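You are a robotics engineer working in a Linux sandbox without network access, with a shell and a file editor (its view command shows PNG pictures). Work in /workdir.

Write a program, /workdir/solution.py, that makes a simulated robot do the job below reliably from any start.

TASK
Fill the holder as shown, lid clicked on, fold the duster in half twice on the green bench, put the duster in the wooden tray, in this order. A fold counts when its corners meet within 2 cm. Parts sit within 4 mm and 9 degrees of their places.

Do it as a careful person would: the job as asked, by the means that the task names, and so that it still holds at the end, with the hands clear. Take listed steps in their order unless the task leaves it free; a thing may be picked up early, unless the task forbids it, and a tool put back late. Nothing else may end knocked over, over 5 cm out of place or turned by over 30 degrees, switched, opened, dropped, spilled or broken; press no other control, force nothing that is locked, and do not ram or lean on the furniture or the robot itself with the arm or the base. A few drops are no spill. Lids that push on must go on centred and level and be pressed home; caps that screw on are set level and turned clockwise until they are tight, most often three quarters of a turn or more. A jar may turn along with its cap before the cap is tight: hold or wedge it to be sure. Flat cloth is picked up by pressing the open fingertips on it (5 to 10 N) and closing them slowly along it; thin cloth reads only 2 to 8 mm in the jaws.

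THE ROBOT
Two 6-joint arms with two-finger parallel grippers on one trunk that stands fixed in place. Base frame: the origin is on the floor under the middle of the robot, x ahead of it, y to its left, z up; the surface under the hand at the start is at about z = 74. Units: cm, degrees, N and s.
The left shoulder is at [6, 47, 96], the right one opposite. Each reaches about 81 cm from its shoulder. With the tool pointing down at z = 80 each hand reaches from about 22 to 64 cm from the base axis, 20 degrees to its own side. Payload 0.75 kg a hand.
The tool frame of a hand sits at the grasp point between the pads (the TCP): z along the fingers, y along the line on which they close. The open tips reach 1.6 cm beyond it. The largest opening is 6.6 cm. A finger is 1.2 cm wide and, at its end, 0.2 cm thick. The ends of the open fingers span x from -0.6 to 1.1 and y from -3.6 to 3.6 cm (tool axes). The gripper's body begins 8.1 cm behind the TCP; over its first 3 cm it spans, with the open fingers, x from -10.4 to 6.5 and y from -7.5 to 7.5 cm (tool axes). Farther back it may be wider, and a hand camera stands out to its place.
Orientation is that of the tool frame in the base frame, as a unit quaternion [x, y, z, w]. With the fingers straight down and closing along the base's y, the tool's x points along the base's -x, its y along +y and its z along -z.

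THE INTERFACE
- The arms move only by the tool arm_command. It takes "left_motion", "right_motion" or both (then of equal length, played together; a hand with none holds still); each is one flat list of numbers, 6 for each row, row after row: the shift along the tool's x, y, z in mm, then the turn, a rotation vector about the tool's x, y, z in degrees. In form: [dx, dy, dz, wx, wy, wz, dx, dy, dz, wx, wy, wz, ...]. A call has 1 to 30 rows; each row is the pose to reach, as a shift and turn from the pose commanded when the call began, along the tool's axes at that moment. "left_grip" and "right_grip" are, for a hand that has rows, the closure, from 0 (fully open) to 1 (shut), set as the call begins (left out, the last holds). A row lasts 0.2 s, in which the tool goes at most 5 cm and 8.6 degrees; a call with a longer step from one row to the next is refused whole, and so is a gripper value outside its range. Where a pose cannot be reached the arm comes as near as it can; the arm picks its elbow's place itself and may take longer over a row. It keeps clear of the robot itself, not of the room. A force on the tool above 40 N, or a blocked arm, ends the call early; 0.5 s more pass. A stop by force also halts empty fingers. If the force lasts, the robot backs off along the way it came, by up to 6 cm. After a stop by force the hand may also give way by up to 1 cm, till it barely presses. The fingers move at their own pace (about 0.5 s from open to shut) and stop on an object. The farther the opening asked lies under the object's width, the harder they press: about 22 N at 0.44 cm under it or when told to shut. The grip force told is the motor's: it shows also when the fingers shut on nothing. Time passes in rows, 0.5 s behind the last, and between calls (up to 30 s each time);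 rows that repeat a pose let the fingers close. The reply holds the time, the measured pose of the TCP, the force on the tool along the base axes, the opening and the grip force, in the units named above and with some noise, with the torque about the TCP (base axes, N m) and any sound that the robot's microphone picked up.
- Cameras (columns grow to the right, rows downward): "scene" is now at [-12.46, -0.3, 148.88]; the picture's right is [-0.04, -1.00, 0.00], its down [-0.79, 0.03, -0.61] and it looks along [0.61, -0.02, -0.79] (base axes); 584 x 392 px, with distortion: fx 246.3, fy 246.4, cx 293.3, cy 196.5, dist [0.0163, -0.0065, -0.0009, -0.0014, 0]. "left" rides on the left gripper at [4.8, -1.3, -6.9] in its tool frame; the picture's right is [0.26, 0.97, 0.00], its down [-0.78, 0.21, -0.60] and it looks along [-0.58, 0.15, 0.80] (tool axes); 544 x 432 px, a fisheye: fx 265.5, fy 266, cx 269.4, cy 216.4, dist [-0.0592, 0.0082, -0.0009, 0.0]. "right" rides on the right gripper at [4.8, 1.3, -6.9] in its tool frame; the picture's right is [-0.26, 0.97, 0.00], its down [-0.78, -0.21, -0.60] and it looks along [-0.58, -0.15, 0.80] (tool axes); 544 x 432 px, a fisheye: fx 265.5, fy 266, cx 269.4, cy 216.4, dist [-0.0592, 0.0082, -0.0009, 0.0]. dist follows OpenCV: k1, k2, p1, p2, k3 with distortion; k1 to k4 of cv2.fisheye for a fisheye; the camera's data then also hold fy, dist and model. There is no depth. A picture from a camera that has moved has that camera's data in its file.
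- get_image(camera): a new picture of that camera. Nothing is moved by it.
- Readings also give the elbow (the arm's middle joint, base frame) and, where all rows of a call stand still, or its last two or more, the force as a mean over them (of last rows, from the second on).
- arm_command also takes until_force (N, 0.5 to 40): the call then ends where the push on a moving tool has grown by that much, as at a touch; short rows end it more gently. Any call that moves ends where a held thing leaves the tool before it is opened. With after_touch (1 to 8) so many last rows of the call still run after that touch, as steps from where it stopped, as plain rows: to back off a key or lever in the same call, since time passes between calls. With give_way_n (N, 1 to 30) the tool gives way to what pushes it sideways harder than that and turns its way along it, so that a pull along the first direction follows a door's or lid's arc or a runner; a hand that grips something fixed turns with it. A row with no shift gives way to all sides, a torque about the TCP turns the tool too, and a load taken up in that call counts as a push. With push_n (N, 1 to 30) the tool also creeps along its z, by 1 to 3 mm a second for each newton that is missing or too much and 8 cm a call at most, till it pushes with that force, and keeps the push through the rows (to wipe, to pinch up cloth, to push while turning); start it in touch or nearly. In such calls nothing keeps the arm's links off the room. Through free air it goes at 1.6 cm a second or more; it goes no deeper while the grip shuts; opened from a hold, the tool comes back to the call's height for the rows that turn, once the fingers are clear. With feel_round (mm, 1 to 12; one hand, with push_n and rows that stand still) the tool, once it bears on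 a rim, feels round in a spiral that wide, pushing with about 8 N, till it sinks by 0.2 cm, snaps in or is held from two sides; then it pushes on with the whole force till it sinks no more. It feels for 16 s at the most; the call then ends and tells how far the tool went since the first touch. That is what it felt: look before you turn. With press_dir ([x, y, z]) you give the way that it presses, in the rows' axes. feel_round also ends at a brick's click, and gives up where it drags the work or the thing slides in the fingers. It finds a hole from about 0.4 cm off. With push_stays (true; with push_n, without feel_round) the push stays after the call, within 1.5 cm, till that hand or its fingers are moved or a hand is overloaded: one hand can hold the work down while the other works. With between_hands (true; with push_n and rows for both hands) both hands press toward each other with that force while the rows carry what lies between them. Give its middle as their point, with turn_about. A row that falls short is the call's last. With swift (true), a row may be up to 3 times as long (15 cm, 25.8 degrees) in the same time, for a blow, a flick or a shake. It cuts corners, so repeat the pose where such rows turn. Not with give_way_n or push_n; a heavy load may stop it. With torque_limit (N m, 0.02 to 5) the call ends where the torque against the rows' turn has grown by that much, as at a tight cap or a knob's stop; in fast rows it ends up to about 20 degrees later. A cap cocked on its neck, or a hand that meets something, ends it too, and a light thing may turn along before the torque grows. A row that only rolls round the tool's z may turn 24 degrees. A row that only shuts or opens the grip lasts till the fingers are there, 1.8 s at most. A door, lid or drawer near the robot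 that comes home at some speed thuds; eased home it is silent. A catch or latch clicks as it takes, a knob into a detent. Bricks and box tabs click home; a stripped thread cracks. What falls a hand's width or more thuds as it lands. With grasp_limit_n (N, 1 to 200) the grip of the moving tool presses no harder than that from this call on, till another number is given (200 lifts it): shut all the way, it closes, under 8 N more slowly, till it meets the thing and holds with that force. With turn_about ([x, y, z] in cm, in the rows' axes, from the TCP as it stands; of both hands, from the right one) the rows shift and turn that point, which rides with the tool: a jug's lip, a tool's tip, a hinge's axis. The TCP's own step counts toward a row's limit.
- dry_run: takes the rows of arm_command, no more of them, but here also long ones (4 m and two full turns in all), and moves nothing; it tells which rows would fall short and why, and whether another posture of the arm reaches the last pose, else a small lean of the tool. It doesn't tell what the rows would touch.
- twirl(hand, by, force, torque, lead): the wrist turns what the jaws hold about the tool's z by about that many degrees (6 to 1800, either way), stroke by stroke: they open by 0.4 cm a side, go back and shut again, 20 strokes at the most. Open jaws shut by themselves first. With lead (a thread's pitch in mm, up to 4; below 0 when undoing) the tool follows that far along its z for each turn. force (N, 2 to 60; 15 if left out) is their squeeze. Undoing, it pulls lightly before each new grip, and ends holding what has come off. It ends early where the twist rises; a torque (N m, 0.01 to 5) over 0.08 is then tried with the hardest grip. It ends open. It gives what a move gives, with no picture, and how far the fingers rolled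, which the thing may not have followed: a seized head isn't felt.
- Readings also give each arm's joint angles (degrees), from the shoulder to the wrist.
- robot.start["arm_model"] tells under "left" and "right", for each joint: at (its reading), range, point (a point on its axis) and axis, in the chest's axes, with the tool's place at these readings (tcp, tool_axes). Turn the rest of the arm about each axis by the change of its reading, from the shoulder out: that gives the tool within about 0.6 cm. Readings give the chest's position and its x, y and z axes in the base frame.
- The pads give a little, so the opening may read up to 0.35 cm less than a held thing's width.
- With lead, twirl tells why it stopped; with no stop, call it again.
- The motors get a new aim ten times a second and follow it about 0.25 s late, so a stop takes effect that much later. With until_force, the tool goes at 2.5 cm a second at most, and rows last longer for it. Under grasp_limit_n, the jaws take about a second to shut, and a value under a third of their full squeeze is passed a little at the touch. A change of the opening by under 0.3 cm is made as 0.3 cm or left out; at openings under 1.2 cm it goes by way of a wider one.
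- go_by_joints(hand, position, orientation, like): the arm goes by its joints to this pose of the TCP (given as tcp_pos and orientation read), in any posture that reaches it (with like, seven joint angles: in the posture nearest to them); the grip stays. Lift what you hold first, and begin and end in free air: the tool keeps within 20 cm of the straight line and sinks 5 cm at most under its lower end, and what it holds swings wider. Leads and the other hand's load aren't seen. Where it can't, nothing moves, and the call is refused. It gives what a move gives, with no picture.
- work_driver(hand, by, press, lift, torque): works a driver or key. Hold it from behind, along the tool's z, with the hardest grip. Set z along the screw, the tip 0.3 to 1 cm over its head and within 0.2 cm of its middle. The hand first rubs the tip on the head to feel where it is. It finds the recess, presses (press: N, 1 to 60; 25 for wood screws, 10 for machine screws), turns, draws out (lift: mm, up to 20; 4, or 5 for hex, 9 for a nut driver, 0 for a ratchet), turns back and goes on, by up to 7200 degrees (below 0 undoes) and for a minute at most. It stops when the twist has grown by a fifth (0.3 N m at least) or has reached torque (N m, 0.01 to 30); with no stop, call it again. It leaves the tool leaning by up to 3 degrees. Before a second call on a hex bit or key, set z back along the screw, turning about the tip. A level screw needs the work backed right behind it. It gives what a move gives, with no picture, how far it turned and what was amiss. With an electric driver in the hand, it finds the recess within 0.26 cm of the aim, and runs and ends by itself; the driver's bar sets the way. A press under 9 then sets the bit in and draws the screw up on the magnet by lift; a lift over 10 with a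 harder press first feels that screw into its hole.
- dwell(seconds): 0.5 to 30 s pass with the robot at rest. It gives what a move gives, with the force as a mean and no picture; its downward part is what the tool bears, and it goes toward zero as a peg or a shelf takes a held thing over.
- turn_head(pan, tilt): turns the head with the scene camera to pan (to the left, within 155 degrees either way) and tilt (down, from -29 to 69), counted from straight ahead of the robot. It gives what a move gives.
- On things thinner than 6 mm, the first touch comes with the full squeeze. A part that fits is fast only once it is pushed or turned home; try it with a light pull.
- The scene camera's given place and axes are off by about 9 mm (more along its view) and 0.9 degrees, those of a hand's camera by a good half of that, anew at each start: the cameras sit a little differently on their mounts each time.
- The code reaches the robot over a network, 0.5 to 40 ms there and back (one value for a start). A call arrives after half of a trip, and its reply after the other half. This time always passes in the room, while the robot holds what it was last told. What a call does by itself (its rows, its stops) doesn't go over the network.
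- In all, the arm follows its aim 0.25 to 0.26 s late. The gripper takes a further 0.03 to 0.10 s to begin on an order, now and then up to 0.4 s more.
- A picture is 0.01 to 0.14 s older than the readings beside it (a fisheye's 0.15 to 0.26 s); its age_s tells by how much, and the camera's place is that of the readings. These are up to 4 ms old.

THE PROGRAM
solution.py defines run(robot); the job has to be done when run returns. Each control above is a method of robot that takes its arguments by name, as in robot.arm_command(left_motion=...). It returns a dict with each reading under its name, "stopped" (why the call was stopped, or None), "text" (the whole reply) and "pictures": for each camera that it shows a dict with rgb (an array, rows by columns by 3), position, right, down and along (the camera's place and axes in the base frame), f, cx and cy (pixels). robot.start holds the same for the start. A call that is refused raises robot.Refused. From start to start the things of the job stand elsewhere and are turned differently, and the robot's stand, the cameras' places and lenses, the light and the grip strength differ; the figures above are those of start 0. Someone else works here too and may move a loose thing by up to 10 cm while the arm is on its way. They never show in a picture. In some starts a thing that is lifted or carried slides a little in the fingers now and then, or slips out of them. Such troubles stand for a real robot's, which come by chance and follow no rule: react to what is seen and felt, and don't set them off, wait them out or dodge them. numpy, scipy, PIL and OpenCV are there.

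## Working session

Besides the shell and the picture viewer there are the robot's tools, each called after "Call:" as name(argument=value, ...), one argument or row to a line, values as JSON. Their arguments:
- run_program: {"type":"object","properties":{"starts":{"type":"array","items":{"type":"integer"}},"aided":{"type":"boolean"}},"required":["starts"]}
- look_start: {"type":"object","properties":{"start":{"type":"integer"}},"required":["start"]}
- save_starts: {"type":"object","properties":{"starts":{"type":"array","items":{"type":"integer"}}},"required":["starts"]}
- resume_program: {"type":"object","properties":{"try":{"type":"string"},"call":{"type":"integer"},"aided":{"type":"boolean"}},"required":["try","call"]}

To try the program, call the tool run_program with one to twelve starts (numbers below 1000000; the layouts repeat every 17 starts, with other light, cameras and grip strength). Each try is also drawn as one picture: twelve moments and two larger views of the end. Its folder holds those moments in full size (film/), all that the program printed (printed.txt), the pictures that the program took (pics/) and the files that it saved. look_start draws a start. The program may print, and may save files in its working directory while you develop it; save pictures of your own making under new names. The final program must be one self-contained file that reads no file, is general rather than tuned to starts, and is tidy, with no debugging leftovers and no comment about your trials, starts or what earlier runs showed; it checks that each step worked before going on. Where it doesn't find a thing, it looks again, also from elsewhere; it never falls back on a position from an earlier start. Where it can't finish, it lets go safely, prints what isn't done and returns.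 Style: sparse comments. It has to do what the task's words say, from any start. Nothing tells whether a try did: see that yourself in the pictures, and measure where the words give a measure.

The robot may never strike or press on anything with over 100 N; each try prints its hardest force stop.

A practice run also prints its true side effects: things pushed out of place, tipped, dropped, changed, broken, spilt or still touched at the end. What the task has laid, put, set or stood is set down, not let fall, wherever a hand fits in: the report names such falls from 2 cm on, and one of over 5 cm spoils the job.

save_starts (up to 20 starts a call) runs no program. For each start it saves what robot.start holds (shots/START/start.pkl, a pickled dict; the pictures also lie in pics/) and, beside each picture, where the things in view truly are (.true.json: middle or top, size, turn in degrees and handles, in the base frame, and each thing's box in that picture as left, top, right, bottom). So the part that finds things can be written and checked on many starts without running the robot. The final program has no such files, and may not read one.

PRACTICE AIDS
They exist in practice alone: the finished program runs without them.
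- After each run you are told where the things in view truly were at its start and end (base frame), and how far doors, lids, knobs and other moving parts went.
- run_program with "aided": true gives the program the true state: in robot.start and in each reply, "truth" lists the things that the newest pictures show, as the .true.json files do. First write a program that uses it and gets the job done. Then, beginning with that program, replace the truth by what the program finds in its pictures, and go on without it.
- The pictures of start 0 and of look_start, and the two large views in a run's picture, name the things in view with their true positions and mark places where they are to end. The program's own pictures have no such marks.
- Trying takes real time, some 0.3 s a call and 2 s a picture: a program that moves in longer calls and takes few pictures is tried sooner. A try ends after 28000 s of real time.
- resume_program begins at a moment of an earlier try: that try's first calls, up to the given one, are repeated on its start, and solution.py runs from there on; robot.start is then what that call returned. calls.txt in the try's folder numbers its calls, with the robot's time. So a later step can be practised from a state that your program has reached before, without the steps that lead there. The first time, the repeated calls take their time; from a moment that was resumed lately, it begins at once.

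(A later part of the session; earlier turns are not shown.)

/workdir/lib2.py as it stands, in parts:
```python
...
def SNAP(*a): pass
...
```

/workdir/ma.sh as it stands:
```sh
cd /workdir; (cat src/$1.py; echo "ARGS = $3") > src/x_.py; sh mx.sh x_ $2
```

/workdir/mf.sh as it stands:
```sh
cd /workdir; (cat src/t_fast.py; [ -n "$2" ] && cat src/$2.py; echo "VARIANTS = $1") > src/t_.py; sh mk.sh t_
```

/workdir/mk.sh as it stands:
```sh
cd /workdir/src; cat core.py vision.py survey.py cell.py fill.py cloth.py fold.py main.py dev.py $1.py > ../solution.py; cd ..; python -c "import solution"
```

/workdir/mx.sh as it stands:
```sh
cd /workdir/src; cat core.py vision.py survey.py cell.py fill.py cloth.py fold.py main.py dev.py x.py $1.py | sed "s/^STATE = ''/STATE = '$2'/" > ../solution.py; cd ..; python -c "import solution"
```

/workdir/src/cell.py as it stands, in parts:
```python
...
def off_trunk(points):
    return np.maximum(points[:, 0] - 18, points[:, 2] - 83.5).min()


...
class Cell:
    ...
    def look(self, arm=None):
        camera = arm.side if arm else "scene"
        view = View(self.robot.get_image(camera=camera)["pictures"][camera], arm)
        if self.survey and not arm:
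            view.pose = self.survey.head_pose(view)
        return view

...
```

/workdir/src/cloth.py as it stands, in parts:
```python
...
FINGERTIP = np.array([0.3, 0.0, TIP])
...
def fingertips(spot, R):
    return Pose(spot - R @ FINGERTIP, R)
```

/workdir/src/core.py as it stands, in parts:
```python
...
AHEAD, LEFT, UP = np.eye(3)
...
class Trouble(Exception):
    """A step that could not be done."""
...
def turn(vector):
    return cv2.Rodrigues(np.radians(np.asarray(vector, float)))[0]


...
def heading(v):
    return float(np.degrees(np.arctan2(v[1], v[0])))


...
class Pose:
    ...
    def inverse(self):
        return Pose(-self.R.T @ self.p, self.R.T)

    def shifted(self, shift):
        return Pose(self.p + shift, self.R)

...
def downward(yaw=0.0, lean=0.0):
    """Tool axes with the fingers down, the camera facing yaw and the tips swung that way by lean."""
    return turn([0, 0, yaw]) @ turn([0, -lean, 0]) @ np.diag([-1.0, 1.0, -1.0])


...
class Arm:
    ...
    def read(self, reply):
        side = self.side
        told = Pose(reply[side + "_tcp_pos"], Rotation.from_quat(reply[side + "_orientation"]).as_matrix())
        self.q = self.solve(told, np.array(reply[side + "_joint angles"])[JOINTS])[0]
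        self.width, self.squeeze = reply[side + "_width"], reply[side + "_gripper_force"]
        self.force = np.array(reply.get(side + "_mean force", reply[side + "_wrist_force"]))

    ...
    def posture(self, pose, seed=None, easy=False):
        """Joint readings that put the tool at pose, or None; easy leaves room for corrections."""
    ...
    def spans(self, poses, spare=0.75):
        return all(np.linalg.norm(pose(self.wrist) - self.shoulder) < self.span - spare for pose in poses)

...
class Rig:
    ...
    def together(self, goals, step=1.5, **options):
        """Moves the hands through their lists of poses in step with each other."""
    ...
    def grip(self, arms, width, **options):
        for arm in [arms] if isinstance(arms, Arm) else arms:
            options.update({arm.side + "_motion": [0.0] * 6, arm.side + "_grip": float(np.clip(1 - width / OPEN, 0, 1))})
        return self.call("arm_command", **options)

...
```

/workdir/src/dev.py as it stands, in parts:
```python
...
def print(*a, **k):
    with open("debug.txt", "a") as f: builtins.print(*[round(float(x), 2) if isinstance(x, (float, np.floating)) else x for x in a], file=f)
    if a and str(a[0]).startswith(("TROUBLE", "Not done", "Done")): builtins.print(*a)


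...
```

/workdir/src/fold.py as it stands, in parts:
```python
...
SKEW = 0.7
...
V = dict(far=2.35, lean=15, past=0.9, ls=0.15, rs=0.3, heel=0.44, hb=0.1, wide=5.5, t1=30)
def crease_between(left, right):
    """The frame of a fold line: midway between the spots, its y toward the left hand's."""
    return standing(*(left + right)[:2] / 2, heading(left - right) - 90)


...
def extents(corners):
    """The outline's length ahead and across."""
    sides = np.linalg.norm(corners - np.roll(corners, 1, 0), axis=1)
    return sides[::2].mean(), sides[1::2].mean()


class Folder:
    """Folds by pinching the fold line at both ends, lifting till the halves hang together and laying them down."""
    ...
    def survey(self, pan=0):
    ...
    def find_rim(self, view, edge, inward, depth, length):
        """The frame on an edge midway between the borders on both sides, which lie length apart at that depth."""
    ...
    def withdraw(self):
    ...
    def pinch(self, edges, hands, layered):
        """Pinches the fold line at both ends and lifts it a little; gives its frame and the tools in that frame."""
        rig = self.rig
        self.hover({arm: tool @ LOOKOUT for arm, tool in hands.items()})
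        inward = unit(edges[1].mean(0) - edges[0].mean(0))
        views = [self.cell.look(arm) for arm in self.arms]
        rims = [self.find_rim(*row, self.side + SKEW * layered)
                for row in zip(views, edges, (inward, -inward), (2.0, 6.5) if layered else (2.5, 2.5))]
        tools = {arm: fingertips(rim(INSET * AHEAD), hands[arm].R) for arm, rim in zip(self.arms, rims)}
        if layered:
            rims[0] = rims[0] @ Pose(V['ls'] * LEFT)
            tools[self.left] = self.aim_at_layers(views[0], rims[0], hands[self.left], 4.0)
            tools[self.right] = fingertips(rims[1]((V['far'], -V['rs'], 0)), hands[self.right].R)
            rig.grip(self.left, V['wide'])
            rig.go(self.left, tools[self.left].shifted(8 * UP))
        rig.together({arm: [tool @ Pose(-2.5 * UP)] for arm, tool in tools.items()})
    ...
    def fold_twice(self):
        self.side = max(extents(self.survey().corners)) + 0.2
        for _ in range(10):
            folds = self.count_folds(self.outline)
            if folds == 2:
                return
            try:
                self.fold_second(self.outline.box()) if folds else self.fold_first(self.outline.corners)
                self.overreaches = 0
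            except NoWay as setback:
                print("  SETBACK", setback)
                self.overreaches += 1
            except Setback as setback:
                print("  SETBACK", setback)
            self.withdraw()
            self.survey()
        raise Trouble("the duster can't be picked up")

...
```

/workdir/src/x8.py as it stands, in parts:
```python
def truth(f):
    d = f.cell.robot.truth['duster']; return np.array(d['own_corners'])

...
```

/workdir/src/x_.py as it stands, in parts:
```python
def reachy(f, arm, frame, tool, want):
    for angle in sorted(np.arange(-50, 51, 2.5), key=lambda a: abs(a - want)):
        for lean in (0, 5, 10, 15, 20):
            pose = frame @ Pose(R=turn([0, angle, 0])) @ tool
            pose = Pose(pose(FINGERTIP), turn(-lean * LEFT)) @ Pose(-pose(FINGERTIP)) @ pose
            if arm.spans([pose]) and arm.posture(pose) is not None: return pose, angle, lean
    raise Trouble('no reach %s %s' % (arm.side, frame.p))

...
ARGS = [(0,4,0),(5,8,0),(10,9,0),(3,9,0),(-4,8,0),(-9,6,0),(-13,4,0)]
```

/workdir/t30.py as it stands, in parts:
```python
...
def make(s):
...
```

```bash
cd /workdir; cat t30.py; cat > t95.py <<'E'
from t30 import *
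f,c,C=make(8)
for a in c.rig.arms: print(a.side,a.limits.T, a.span)
def tool(lean): return fingertips(0,downward(0,lean))
for arm,x in ((f.left,30.0),(f.right,44.2)):
  for lean in ((15,20) if arm is f.left else (0,10)):
    for z in (3,9,13):
      row=[]
      for y in (np.arange(-24,-9,2) if arm is f.left else np.arange(-2,13,2)):
        ok=[]
        for ang in range(-60,61,5):
            pose=Pose((x,y,74+z),turn([-ang,0,0]))@tool(lean)   # ang>0: top toward +y
            if arm.spans([pose]) and arm.posture(pose) is not None and off_trunk(pose(f.fist))>1.0 and pose(f.fist)[f.fist[:,2]<-6][:,2].min()>75.3: ok.append(ang)
        row.append('%d:%s'%(y,'%d..%d'%(ok[0],ok[-1]) if ok else '-'))
      print(arm.side,'lean',lean,'z',z,'  '.join(row))
E
python t95.py
```

```text
import pickle,numpy as np,json,glob,time,sys
import solution
from solution import *
from builtins import print
solution.print=lambda *a,**k:None
class Fake:
    def __init__(s,st): s.start=st
def make(s):
    st=pickle.load(open(f'shots/{s}/start.pkl','rb'))
    T=json.load(open(glob.glob(f'shots/{s}/pics/*scene*.true.json')[0])); T=T.get('things',T) if isinstance(T,dict) else T
    D={t['name']:t for t in T}; c=Cell(Fake(st)); b=[t['top'] for t in T if t['name']=='green bench'][0]
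    v=View(st['pictures']['scene'])
    c.holder.pose=standing(b[0]-10,b[1]+34)
    t=D['wooden tray']; c.tray.pose=standing(*(t.get('centre') or t['top'])[:2],t['yaw'])
    for p in c.parts:
        x,y,_=Holder.sockets.get(p.name,Holder.sockets['tin']); p.pose=c.holder.pose@Pose([x,y,1 if p.name!='lid' else 4.2])
    f=Folder(c); f.view=v; f.side=34.3; edge=c.holder.pose.p[0]-31; f.brink=max(edge,21.75)
    def is_free(frame,xs,ys):
        spots=frame(lattice(xs,ys,[0.],1.)); return spots[:,0].min()>edge+0.3 and c.clearance([Pose(1.5*UP)],spots)>0.8
    f.is_free=is_free
    C=np.array(D['duster']['own_corners']); C[:,2]=74
    return f,c,C
if __name__=='__main__':
  for s in ([int(a) for a in sys.argv[1:]] or range(17)):
    f,c,C=make(s); t0=time.time()
    try:
        sh,l,h=f.plan_first(C); half=17.15; t1=time.time()
        l2,h2=f.plan_second(*(l([[dx,half,0],[dx,-half,0]]) for dx in (0.5,half)))
        q=8.57; lo,g,path=f.plan_tow(l2@Pose(q*AHEAD),q)
        print(s,c.holder.pose.p[:2],c.tray.pose.p[:2],'shift',sh[:2],'land',l.p[:2],DESC(h),'|',l2.p[:2],DESC(h2),'tow',DESC({0:lo}),round(np.degrees(np.arcsin(g.R[2,1]))),round(heading(-path[-1].R[:,1])),g.R[:,1].round(2),'%.0fs'%(t1-t0))
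    except Trouble as e: print(s,c.holder.pose.p[:2],e,'%.0fs'%(time.time()-t0))
left [[-175. -104.    2. -175. -105. -175.]
 [ 175.   70.  178.  175.  126.  175.]] 60.57893232066702
right [[-175. -104.    2. -175. -105. -175.]
 [ 175.   70.  178.  175.  126.  175.]] 60.58920507990977
left lean 15 z 3 -24:-  -22:40..50  -20:35..45  -18:25..45  -16:20..40  -14:15..40  -12:10..40  -10:5..35
left lean 15 z 9 -24:45..55  -22:40..50  -20:30..50  -18:25..50  -16:20..45  -14:15..60  -12:10..60  -10:5..60
left lean 15 z 13 -24:45..60  -22:40..55  -20:35..55  -18:30..50  -16:25..50  -14:15..60  -12:10..60  -10:5..60
left lean 20 z 3 -24:-  -22:40..50  -20:30..45  -18:25..45  -16:20..40  -14:15..40  -12:5..40  -10:0..35
left lean 20 z 9 -24:45..55  -22:40..55  -20:30..50  -18:25..50  -16:20..45  -14:15..45  -12:10..40  -10:5..40
left lean 20 z 13 -24:45..55  -22:40..55  -20:35..50  -18:25..50  -16:20..50  -14:15..45  -12:10..45  -10:5..45
right lean 0 z 3 -2:-55..0  0:-55..-5  2:-55..-10  4:-55..-15  6:-55..-20  8:-55..-30  10:-55..-35  12:-55..-45
right lean 0 z 9 -2:-60..-5  0:-60..-10  2:-60..-15  4:-60..-20  6:-60..-25  8:-60..-30  10:-60..-35  12:-60..-40
right lean 0 z 13 -2:-60..-5  0:-60..-10  2:-60..-15  4:-60..-20  6:-60..-25  8:-60..-30  10:-60..-35  12:-60..-40
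right lean 10 z 3 -2:-55..5  0:-55..0  2:-55..-5  4:-55..-10  6:-55..-15  8:-55..-20  10:-55..-25  12:-55..-35
right lean 10 z 9 -2:-60..5  0:-60..0  2:-60..-5  4:-60..-10  6:-60..-15  8:-60..-20  10:-60..-25  12:-60..-30
right lean 10 z 13 -2:-60..5  0:-60..0  2:-60..-10  4:-60..-15  6:-60..-20  8:-60..-25  10:-60..-30  12:-60..-35
```

```bash
cd /workdir; cat > src/x14.py <<'E'

def reachy(f, frame, hands, want):
    for angle in sorted(np.arange(-50, 51, 2.5), key=lambda a: abs(a - want)):
        poses = {a: frame @ Pose(R=turn([0, angle, 0])) @ t for a, t in hands.items()}
        if all(a.spans([p]) and a.posture(p) is not None for a, p in poses.items()): return poses, angle
    raise Trouble('no reach %s' % (frame.p))

def exp(f):
    cell, rig = f.cell, f.rig; L, R = f.arms
    f.brink = 25; cell.look(); SNAP(f, 'start', ())
    tools = {a: a.pose for a in f.arms}
    crease = crease_between(*(t(FINGERTIP) for t in tools.values()))
    hands = {a: crease.inverse() @ t for a, t in tools.items()}
    print('crease', crease.p, heading(crease.R[:, 0]))
    for d, z, tilt in ARGS:
        poses, angle = reachy(f, crease @ Pose((d, 0, z)), hands, tilt)
        rig.together({a: [p] for a, p in poses.items()}, step=1.2)
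        cell.look(); cell.look(R); C = np.array(cell.robot.truth['duster']['own_corners'])
        print((d, z), angle, 'x', C[[0, 3, 2, 1], 0], 'y', C[[0, 3, 2, 1], 1], 'z', C[[0, 3, 2, 1], 2] - 74)
    rig.grip(f.arms, 3.3); rig.together({a: [a.pose.shifted(4 * UP)] for a in f.arms}); f.withdraw(); f.survey()
E
sh ma.sh x14 c4 "[(0,3,0),(4,7,-10),(10,11,-25),(14,11,-35),(8,11,-25),(2,10,-15),(-3,7,-10),(-6,4,0)]"
```

```text
(no output)
```

Call:
resume_program(
  try="131_start4",
  call=59,
  aided=true,
)

```text
start 4: the program ran to its end; ended at 145 s after 34 calls; force stops 0; side effects: none; picture: runs/135_start4/film.png
truly, at the start (base frame, cm): polish tin middle [45.1, 20.2, 76.1], turned 174.0 degrees; lemon oil bottle middle [28.2, 36.7, 78.7], turned 114.0 degrees; round wax brush middle [55.0, 48.4, 79.6], turned 48.0 degrees; pale filler stick middle [42.3, 38.7, 77.1], turned -110.0 degrees; dark filler stick middle [47.3, 27.7, 77.1], turned 65.0 degrees; red lid middle [36.2, 23.6, 74.6], turned 104.0 degrees; duster middle [43.7, -6.0, 74.0], its own corners [[26.7, 12.4, 74.1], [25.7, -22.0, 74.1], [59.9, -23.5, 74.1], [60.7, 10.7, 74.1]], 100% lying open; green bench top [65.0, -3.0, 74.0], turned -90.0 degrees; wooden tray top [55.1, -39.1, 74.5], turned -94.0 degrees
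truly, at the end (base frame, cm): polish tin middle [45.1, 20.2, 76.1], turned 174.0 degrees; lemon oil bottle middle [28.2, 36.7, 78.7], turned 114.0 degrees; round wax brush middle [55.0, 48.4, 79.6], turned 48.0 degrees; pale filler stick middle [42.3, 38.7, 77.1], turned -110.0 degrees; dark filler stick middle [47.3, 27.7, 77.1], turned 65.0 degrees; red lid middle [36.2, 23.6, 74.6], turned 104.0 degrees; duster middle [37.9, -5.7, 74.6], its own corners [[29.1, 3.2, 74.1], [30.5, -1.6, 74.1], [30.4, -0.3, 74.1], [30.3, 3.2, 74.1]], 26% lying open; green bench top [65.0, -3.0, 74.0], turned -90.0 degrees; wooden tray top [55.1, -39.1, 74.5], turned -94.0 degrees; wooden tray middle [55.1, -39.1, 75.5], turned -94.0 degrees
```

```bash
cd /workdir; cat runs/135_start4/debug.txt; cat show.py; ls runs/135_start4/pics | head -40; python show.py runs/135_start4 4 0.75 1-34 cam=right
```

```text
2 start c3 29.8 10 c0 -0.3 0.6 c1-2 0.1 0.4 c2 0.1 -30.1
crease [37.49 -5.01 74.  ] 90.24
(0, 3) 0.0 x [30.1 30.4 29.2 29.3] y [ 11.1  10.6 -19.5 -19.1] z [0.2 0.1 0.1 0.2]
(4, 7) -10.0 x [30.  30.4 28.6 28.8] y [ 11.3  10.8 -12.8 -12.4] z [0.2 0.1 0.1 0.2]
(10, 11) -25.0 x [29.7 30.4 29.6 29.8] y [11.1 10.5 -3.1 -2.8] z [0.2 0.1 0.1 0.2]
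(14, 11) -35.0 x [29.6 30.5 29.8 29.9] y [10.8 10.3  0.3  0.7] z [0.2 0.1 0.1 0.2]
(8, 11) -25.0 x [28.8 29.9 29.6 29.8] y [11.2 10.4  0.5  0.9] z [0.1 0.1 0.1 0.2]
(2, 10) -15.0 x [29.2 30.3 29.9 30.1] y [7.4 7.1 0.3 0.6] z [0.1 0.1 0.1 0.2]
(-3, 7) -5.0 x [28.6 29.8 30.  30.2] y [ 3.7  3.7  0.3 -1. ] z [0.1 0.1 0.1 0. ]
(-6, 4) 2.5 x [29.1 30.3 30.4 30.5] y [ 3.2  3.1 -0.3 -1.6] z [0.1 0.1 0.1 0.1]
  tray 1.0
34 outline area 313 ext 17.6 16.4 c3 30.3 3.2 x -1.2 0.2 0.1 y 0 -4.8 -3.5 ALL 5.0
import sys,pickle,cv2,numpy as np
# show.py rundir cols scale n1 n2 ...  (call numbers of get_image; ranges a-b; optional camera filter cam=left)
d=sys.argv[1];cols=int(sys.argv[2]);sc=float(sys.argv[3]);L=pickle.load(open(d+'/log.pkl','rb'))['log']
ns=[];cam=None
for a in sys.argv[4:]:
    if a.startswith('cam='): cam=a[4:].split(',')
    elif '-' in a: x,y=a.split('-');ns+=range(int(x),min(int(y),len(L))+1)
    else: ns.append(int(a))
o=[]
for n in ns:
    for c,p in L[n-1][2].get('pictures',{}).items():
        if cam and c not in cam: continue
        im=p['rgb'][:,:,::-1]
        if c=='scene': im=cv2.resize(im[80:296,130:402],None,fx=2,fy=2,interpolation=2)
        im=cv2.resize(im,None,fx=sc,fy=sc,interpolation=3 if sc<1 else 2);cv2.putText(im,f'{n} {c}',(3,14),0,.5,(255,255,0),1);o.append(im)
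while len(o)%cols:o.append(o[0]*0)
cv2.imwrite('pics/a.png',np.vstack([np.hstack(o[i:i+cols]) for i in range(0,len(o),cols)]))
075_right.json
075_right.png
076_scene.json
076_scene.png
077_scene.json
077_scene.png
079_scene.json
079_scene.png
080_right.json
080_right.png
082_scene.json
082_scene.png
083_right.json
083_right.png
085_scene.json
085_scene.png
086_right.json
086_right.png
088_scene.json
088_scene.png
089_right.json
089_right.png
091_scene.json
091_scene.png
092_right.json
092_right.png
094_scene.json
094_scene.png
095_right.json
095_right.png
097_scene.json
097_scene.png
098_right.json
098_right.png
100_scene.json
100_scene.png
101_right.json
101_right.png
111_scene.json
111_scene.png
```

View /workdir/pics/a.png

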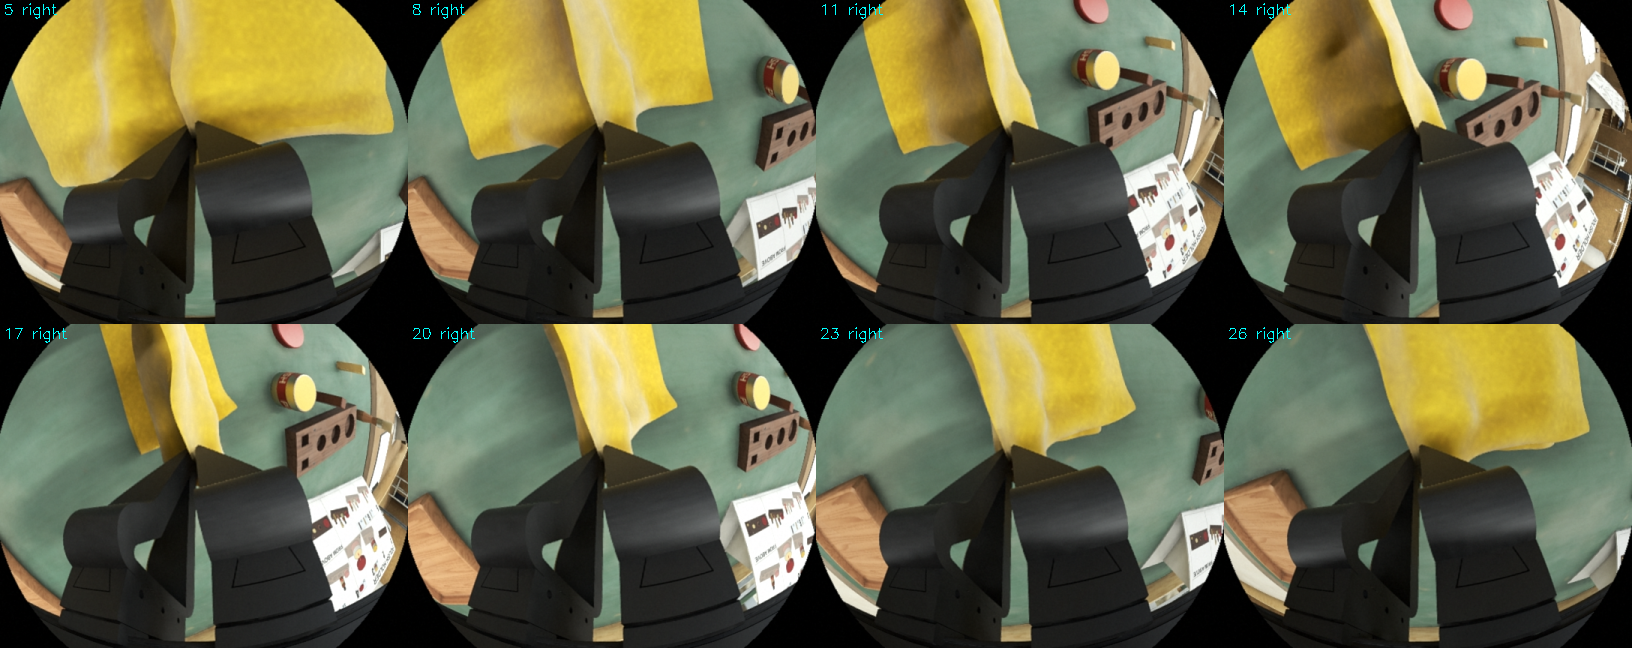

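```bash
cd /workdir; sh ma.sh x14 c4 "[(0,3,0),(4,8,-10),(9,13,-25),(10,14.5,-25),(6,14.5,-20),(2,14,-15),(-2,11,-10),(-5,7,-5),(-7,4,0)]"
```

```text
(no output)
```

Call:
resume_program(
  try="131_start4",
  call=59,
  aided=true,
)

```text
start 4: the program ran to its end; ended at 146 s after 37 calls; force stops 0; side effects: none; picture: runs/136_start4/film.png
truly, at the start (base frame, cm): polish tin middle [45.1, 20.2, 76.1], turned 174.0 degrees; lemon oil bottle middle [28.2, 36.7, 78.7], turned 114.0 degrees; round wax brush middle [55.0, 48.4, 79.6], turned 48.0 degrees; pale filler stick middle [42.3, 38.7, 77.1], turned -110.0 degrees; dark filler stick middle [47.3, 27.7, 77.1], turned 65.0 degrees; red lid middle [36.2, 23.6, 74.6], turned 104.0 degrees; duster middle [43.7, -6.0, 74.0], its own corners [[26.7, 12.4, 74.1], [25.7, -22.0, 74.1], [59.9, -23.5, 74.1], [60.7, 10.7, 74.1]], 100% lying open; green bench top [65.0, -3.0, 74.0], turned -90.0 degrees; wooden tray top [55.1, -39.1, 74.5], turned -94.0 degrees
truly, at the end (base frame, cm): polish tin middle [45.1, 20.2, 76.1], turned 174.0 degrees; lemon oil bottle middle [28.2, 36.7, 78.7], turned 114.0 degrees; round wax brush middle [55.0, 48.4, 79.6], turned 48.0 degrees; pale filler stick middle [42.3, 38.7, 77.1], turned -110.0 degrees; dark filler stick middle [47.3, 27.7, 77.1], turned 65.0 degrees; red lid middle [36.2, 23.6, 74.6], turned 104.0 degrees; duster middle [38.0, -8.3, 74.6], its own corners [[29.1, 0.8, 74.1], [31.4, -1.4, 74.0], [30.4, -0.1, 74.1], [30.1, 0.5, 74.1]], 26% lying open; green bench top [65.0, -3.0, 74.0], turned -90.0 degrees; wooden tray top [55.1, -39.1, 74.5], turned -94.0 degrees; wooden tray middle [55.1, -39.1, 75.5], turned -94.0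 degrees
```

```bash
cd /workdir; cat runs/136_start4/debug.txt; python show.py runs/136_start4 5 0.6 1-34 cam=right
```

```text
2 start c3 29.8 10 c0 -0.3 0.6 c1-2 0.1 0.4 c2 0.1 -30.1
crease [37.48 -5.01 74.  ] 90.32
(0, 3) 0.0 x [30.3 30.6 29.2 29.2] y [ 11.2  10.8 -19.5 -19.1] z [0.2 0.1 0.1 0.2]
(4, 8) -10.0 x [29.5 30.  28.8 29. ] y [ 11.1  10.6 -12.  -11.6] z [0.2 0.1 0.1 0.2]
(9, 13) -25.0 x [29.5 30.1 30.  30.2] y [ 9.8  9.5 -1.9 -1.6] z [0.1 0.1 0.1 0.2]
(10, 14.5) -25.0 x [30.3 30.8 30.6 31.3] y [9.  8.8 0.6 0.6] z [0.1 0.1 0.1 0.2]
(6, 14.5) -20.0 x [28.8 29.7 30.2 30.7] y [5.1 5.  0.6 0.6] z [0.2 0.1 0.1 0.2]
(2, 14) -15.0 x [29.  29.8 30.1 31.2] y [ 1.4  1.2  0.8 -0.1] z [0.1 0.1 0.1 0.1]
(-2, 11) -5.0 x [29.1 29.9 30.3 31.3] y [ 0.3  0.4 -0.2 -1.5] z [0.1 0.1 0.1 0. ]
(-5, 7) 0.0 x [29.  29.9 30.3 31.3] y [ 0.4  0.4 -0.2 -1.5] z [0.1 0.1 0.1 0. ]
(-7, 4) 5.0 x [29.1 30.  30.4 31.4] y [ 0.7  0.5 -0.1 -1.4] z [0.1 0.1 0.1 0. ]
  tray 1.0
37 outline area 317 ext 18.4 16.0 c3 30.1 0.5 x -1.0 1.3 0.3 y 0.3 -1.9 -0.6 ALL 3.2
```

View /workdir/pics/a.png

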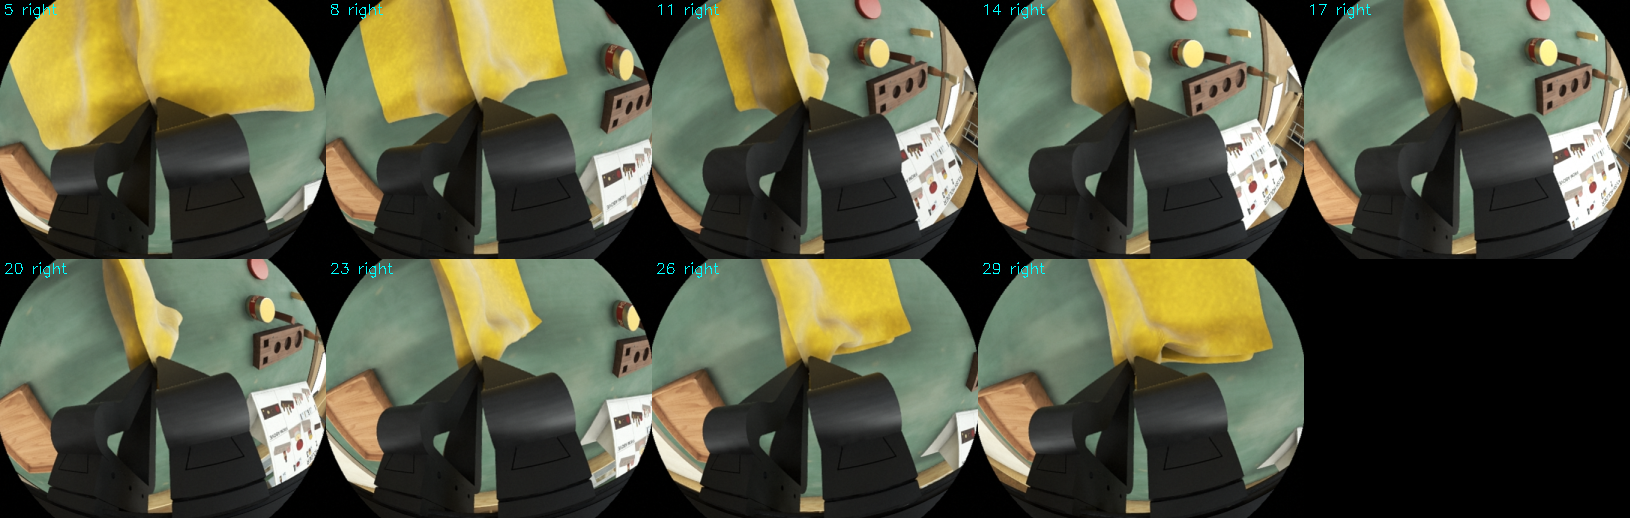

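```bash
cd /workdir; sh ma.sh x14 c4 "[(0,3,0),(4,9,-10),(9,15,-25),(13,18,-35),(13,16.3,-35),(8,15.3,-30),(3,12.8,-25),(-2,9,-15),(-7,4,0)]"
```

```text
(no output)
```

Call:
resume_program(
  try="131_start4",
  call=59,
  aided=true,
)

```text
start 4: the program ran to its end; ended at 147 s after 37 calls; force stops 0; side effects: none; picture: runs/137_start4/film.png
truly, at the start (base frame, cm): polish tin middle [45.1, 20.2, 76.1], turned 174.0 degrees; lemon oil bottle middle [28.2, 36.7, 78.7], turned 114.0 degrees; round wax brush middle [55.0, 48.4, 79.6], turned 48.0 degrees; pale filler stick middle [42.3, 38.7, 77.1], turned -110.0 degrees; dark filler stick middle [47.3, 27.7, 77.1], turned 65.0 degrees; red lid middle [36.2, 23.6, 74.6], turned 104.0 degrees; duster middle [43.7, -6.0, 74.0], its own corners [[26.7, 12.4, 74.1], [25.7, -22.0, 74.1], [59.9, -23.5, 74.1], [60.7, 10.7, 74.1]], 100% lying open; green bench top [65.0, -3.0, 74.0], turned -90.0 degrees; wooden tray top [55.1, -39.1, 74.5], turned -94.0 degrees
truly, at the end (base frame, cm): polish tin middle [45.1, 20.2, 76.1], turned 174.0 degrees; lemon oil bottle middle [28.2, 36.7, 78.7], turned 114.0 degrees; round wax brush middle [55.0, 48.4, 79.6], turned 48.0 degrees; pale filler stick middle [42.3, 38.7, 77.1], turned -110.0 degrees; dark filler stick middle [47.3, 27.7, 77.1], turned 65.0 degrees; red lid middle [36.2, 23.6, 74.6], turned 104.0 degrees; duster middle [38.0, -6.9, 74.5], its own corners [[29.4, 2.1, 74.1], [30.2, -0.5, 74.1], [30.4, 1.6, 74.1], [30.8, 2.2, 74.1]], 26% lying open; green bench top [65.0, -3.0, 74.0], turned -90.0 degrees; wooden tray top [55.1, -39.1, 74.5], turned -94.0 degrees; wooden tray middle [55.1, -39.1, 75.5], turned -94.0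 degrees
```

```bash
cd /workdir; cat runs/137_start4/debug.txt; python show.py runs/137_start4 5 0.6 1-34 cam=right
```

```text
2 start c3 29.8 10 c0 -0.3 0.6 c1-2 0.1 0.4 c2 0.1 -30.1
crease [37.48 -5.01 74.  ] 90.32
(0, 3) 0.0 x [30.1 30.5 29.1 29.2] y [ 11.1  10.7 -19.4 -19. ] z [0.2 0.1 0.1 0.2]
(4, 9) -10.0 x [29.2 29.8 28.5 28.7] y [ 10.4  10.1 -11.  -10.7] z [0.2 0.1 0.1 0.2]
(9, 15) -25.0 x [29.5 30.9 29.4 29.7] y [7.2 7.1 0.7 0.8] z [0.3 0.1 0.1 0.4]
(13, 18) -35.0 x [30.4 31.8 30.3 30.8] y [9.8 8.6 7.4 7.3] z [3.  2.4 2.2 2.6]
(13, 16.3) -35.0 x [29.6 31.2 29.7 30.1] y [9.5 8.7 6.6 6.6] z [1.9 1.2 1.1 1.5]
(8, 15.3) -30.0 x [29.5 30.7 29.6 30. ] y [4.1 4.4 3.7 1. ] z [0.6 0.1 0.1 0.4]
(3, 12.8) -20.0 x [29.4 30.8 30.3 30.1] y [3.9 4.1 3.7 0.8] z [0.1 0.1 0.1 0.1]
(-2, 9) -7.5 x [29.5 30.9 30.5 30.3] y [3.3 3.6 3.  0.3] z [0.1 0.1 0.1 0. ]
(-7, 4) 5.0 x [29.4 30.8 30.4 30.2] y [ 2.1  2.2  1.6 -0.5] z [0.1 0.1 0.1 0.1]
  tray 1.0
37 outline area 309 ext 17.7 16.1 c3 30.8 2.2 x -1.4 -0.6 -0.4 y -0.1 -2.7 -0.6 ALL 2.8
```

View /workdir/pics/a.png

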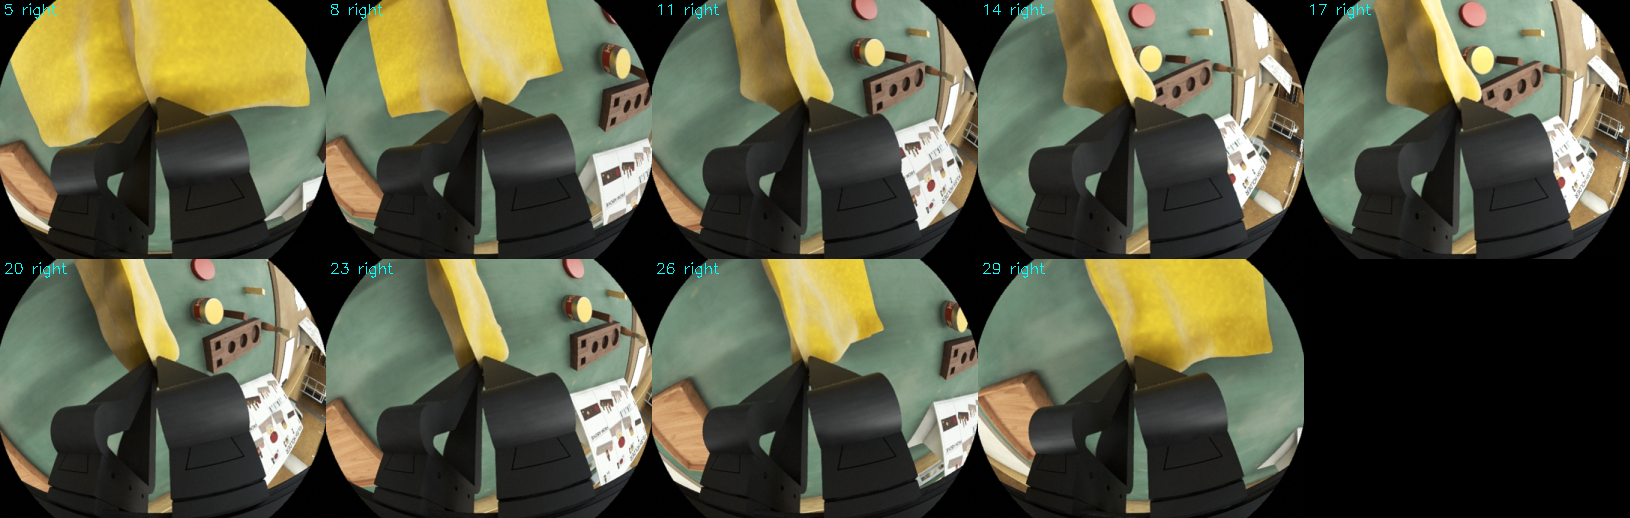

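```bash
cd /workdir; python - <<'E'
s=open('src/fold.py').read()
s=s.replace("""        rims = [self.find_rim(*row, self.side + SKEW * layered)
                for row in zip(views, edges, (inward, -inward), (2.0, 6.5) if layered else (2.5, 2.5))]""",
"""        rims = [self.find_rim(*row) for row in zip(views, edges, (inward, -inward), (2.0, 6.5) if layered else (2.5, 2.5), (self.side + SKEW * layered, self.side))]""")
s=s.replace("        self.side = max(extents(self.survey().corners)) + 0.2\n","        self.side = 34.3\n        self.survey()\n")
open('src/fold.py','w').write(s)
E
cat > src/y4.py <<'E'

def reachy(f, frame, hands, want):
    for angle in sorted(np.arange(-50, 51, 2.5), key=lambda a: abs(a - want)):
        poses = {a: frame @ Pose(R=turn([0, angle, 0])) @ t for a, t in hands.items()}
        if all(a.spans([p]) and a.posture(p) is not None for a, p in poses.items()): return poses, angle
    raise Trouble('no reach %s' % (frame.p))

old_fold = Folder.fold
def fold(self, edges, landing, hands, layered):
    if not layered or not V.get('way'): return old_fold(self, edges, landing, hands, layered)
    crease, hands = self.pinch(edges, hands, layered)
    y0 = crease.p[1]; y1 = V.get('y1', 9)
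    up = [(y0 + (y1 - y0) * 0.3, 9, -10), (y0 + (y1 - y0) * 0.7, 15, -25), (y1, 17.2, -35)]
    down = [(y1 - d, z, t) for d, z, t in V['way']]
    for i, (y, z, tilt) in enumerate(up + down):
        poses, angle = reachy(self, crease @ Pose((y - y0, 0, z)), hands, tilt)
        self.rig.together({a: [p] for a, p in poses.items()}, step=1.5)
        if i in (2, 5, len(up + down) - 1):
            self.cell.look(); C = np.array(self.cell.robot.truth['duster']['own_corners'])[[0, 3, 2, 1]]
            print('   at', round(y, 1), z, angle, 'x', C[:, 0] - self.left.pose(FINGERTIP)[0], 'y', C[:, 1] - self.left.pose(FINGERTIP)[1], 'z', C[:, 2] - 74)
    self.rig.grip(self.arms, 3.3)
    self.rig.together({a: [a.pose.shifted((0, -1, 4))] for a in self.arms})
Folder.fold = fold
W1 = [(0, 15.9, -35), (6, 14.7, -35), (10, 13.5, -30), (14, 11.3, -25), (18, 7.9, -20), (22, 4, -15)]
E
sh mf.sh "[((0,2,3,4,8,9,12,13,34,36,38,42), dict(stow=0, way=W1))]" y4; cat ld.py t90.py
```

```text
import sys,glob,re,numpy as np
for a in sys.argv[1:]:
  rows=[]
  for d in sorted(glob.glob('/workdir/runs/%s_*'%a),key=lambda d:int(d.split('start')[1])):
    T=open(d+'/debug.txt').read().split('\n'); num=lambda l:[float(x) for x in re.findall(r'-?\d+\.?\d*',l)]
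    v=re.sub(r"[{}' ]",'',T[0][2:]) if T[0].startswith('V') else ''
    heel=' '.join('%.2f'%np.mean(num(l)[2:4]) for l in T if ' heel' in l)
    res=[re.sub(r'.* c3 \S+ \S+ ','',l).replace('ALL ','=') for l in T if 'outline' in l and 'ALL' in l]
    v+=' '+''.join(re.sub(r'.*\] \[|[ \]]','',l) for l in T[3:] if l.startswith('plan') and not re.search(r'\(-[89]\d',l))[-14:]
    bad=[l.strip()[:70] for l in T if 'SETBACK' in l or 'TROUBLE' in l]
    print(d.split('start')[1].ljust(3),v,'h',heel,'|',' | '.join(res),*bad[:3])
import sys,glob,re,numpy as np
num=lambda l:[float(x) for x in re.findall(r'-?\d+\.?\d*',l)]
rows=[]
for a in sys.argv[1:]:
  for d in sorted(glob.glob('/workdir/runs/%s_*'%a),key=lambda d:int(d.split('start')[1])):
    try: T=open(d+'/debug.txt').read().split('\n')
    except: continue
    f1=[l for l in T if 'outline' in l and 'c1-2' in l and abs(num(l.split('c0')[1])[0])<8]
    band=[l for l in T if ' band' in l]; hang=[l for l in T if 'hanging' in l and 'ALL' in l]; res=[l for l in T if 'outline' in l and 'ALL' in l]
    pin=[l for l in T if 'pinched' in l and 'c1-2' in l and abs(num(l.split('c0')[1])[0])<8]
    heel=[l for l in T if ' heel' in l]
    if not(f1 and band and hang and res): continue
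    f=num(f1[0].split('c0')[1].replace('c1-2','').replace('c2','')); p=num(pin[-1].split('c0')[1].replace('c1-2','').replace('c2',''))
    h=hang[-1].split(' x ')[1]; r=res[0].split(' x ')[1]
    print(d[-11:].replace('_start','_').lstrip('s/').ljust(7),'f1 %4.1f %4.1f | %4.1f %4.1f'%(f[0],f[2],f[1],f[3]),'band %.1f'%np.mean(num(band[-1])[2:]),'heel %.2f/%d'%(np.mean(num(heel[-1])[2:4]),len(heel)),'pin %4.1f %4.1f %4.1f %4.1f L %.1f w %.2f %.2f'%(p[0],p[2],p[1],p[3],-p[5],p[6],p[7]),'| H',h.split('ALL')[0],'|',r)
```

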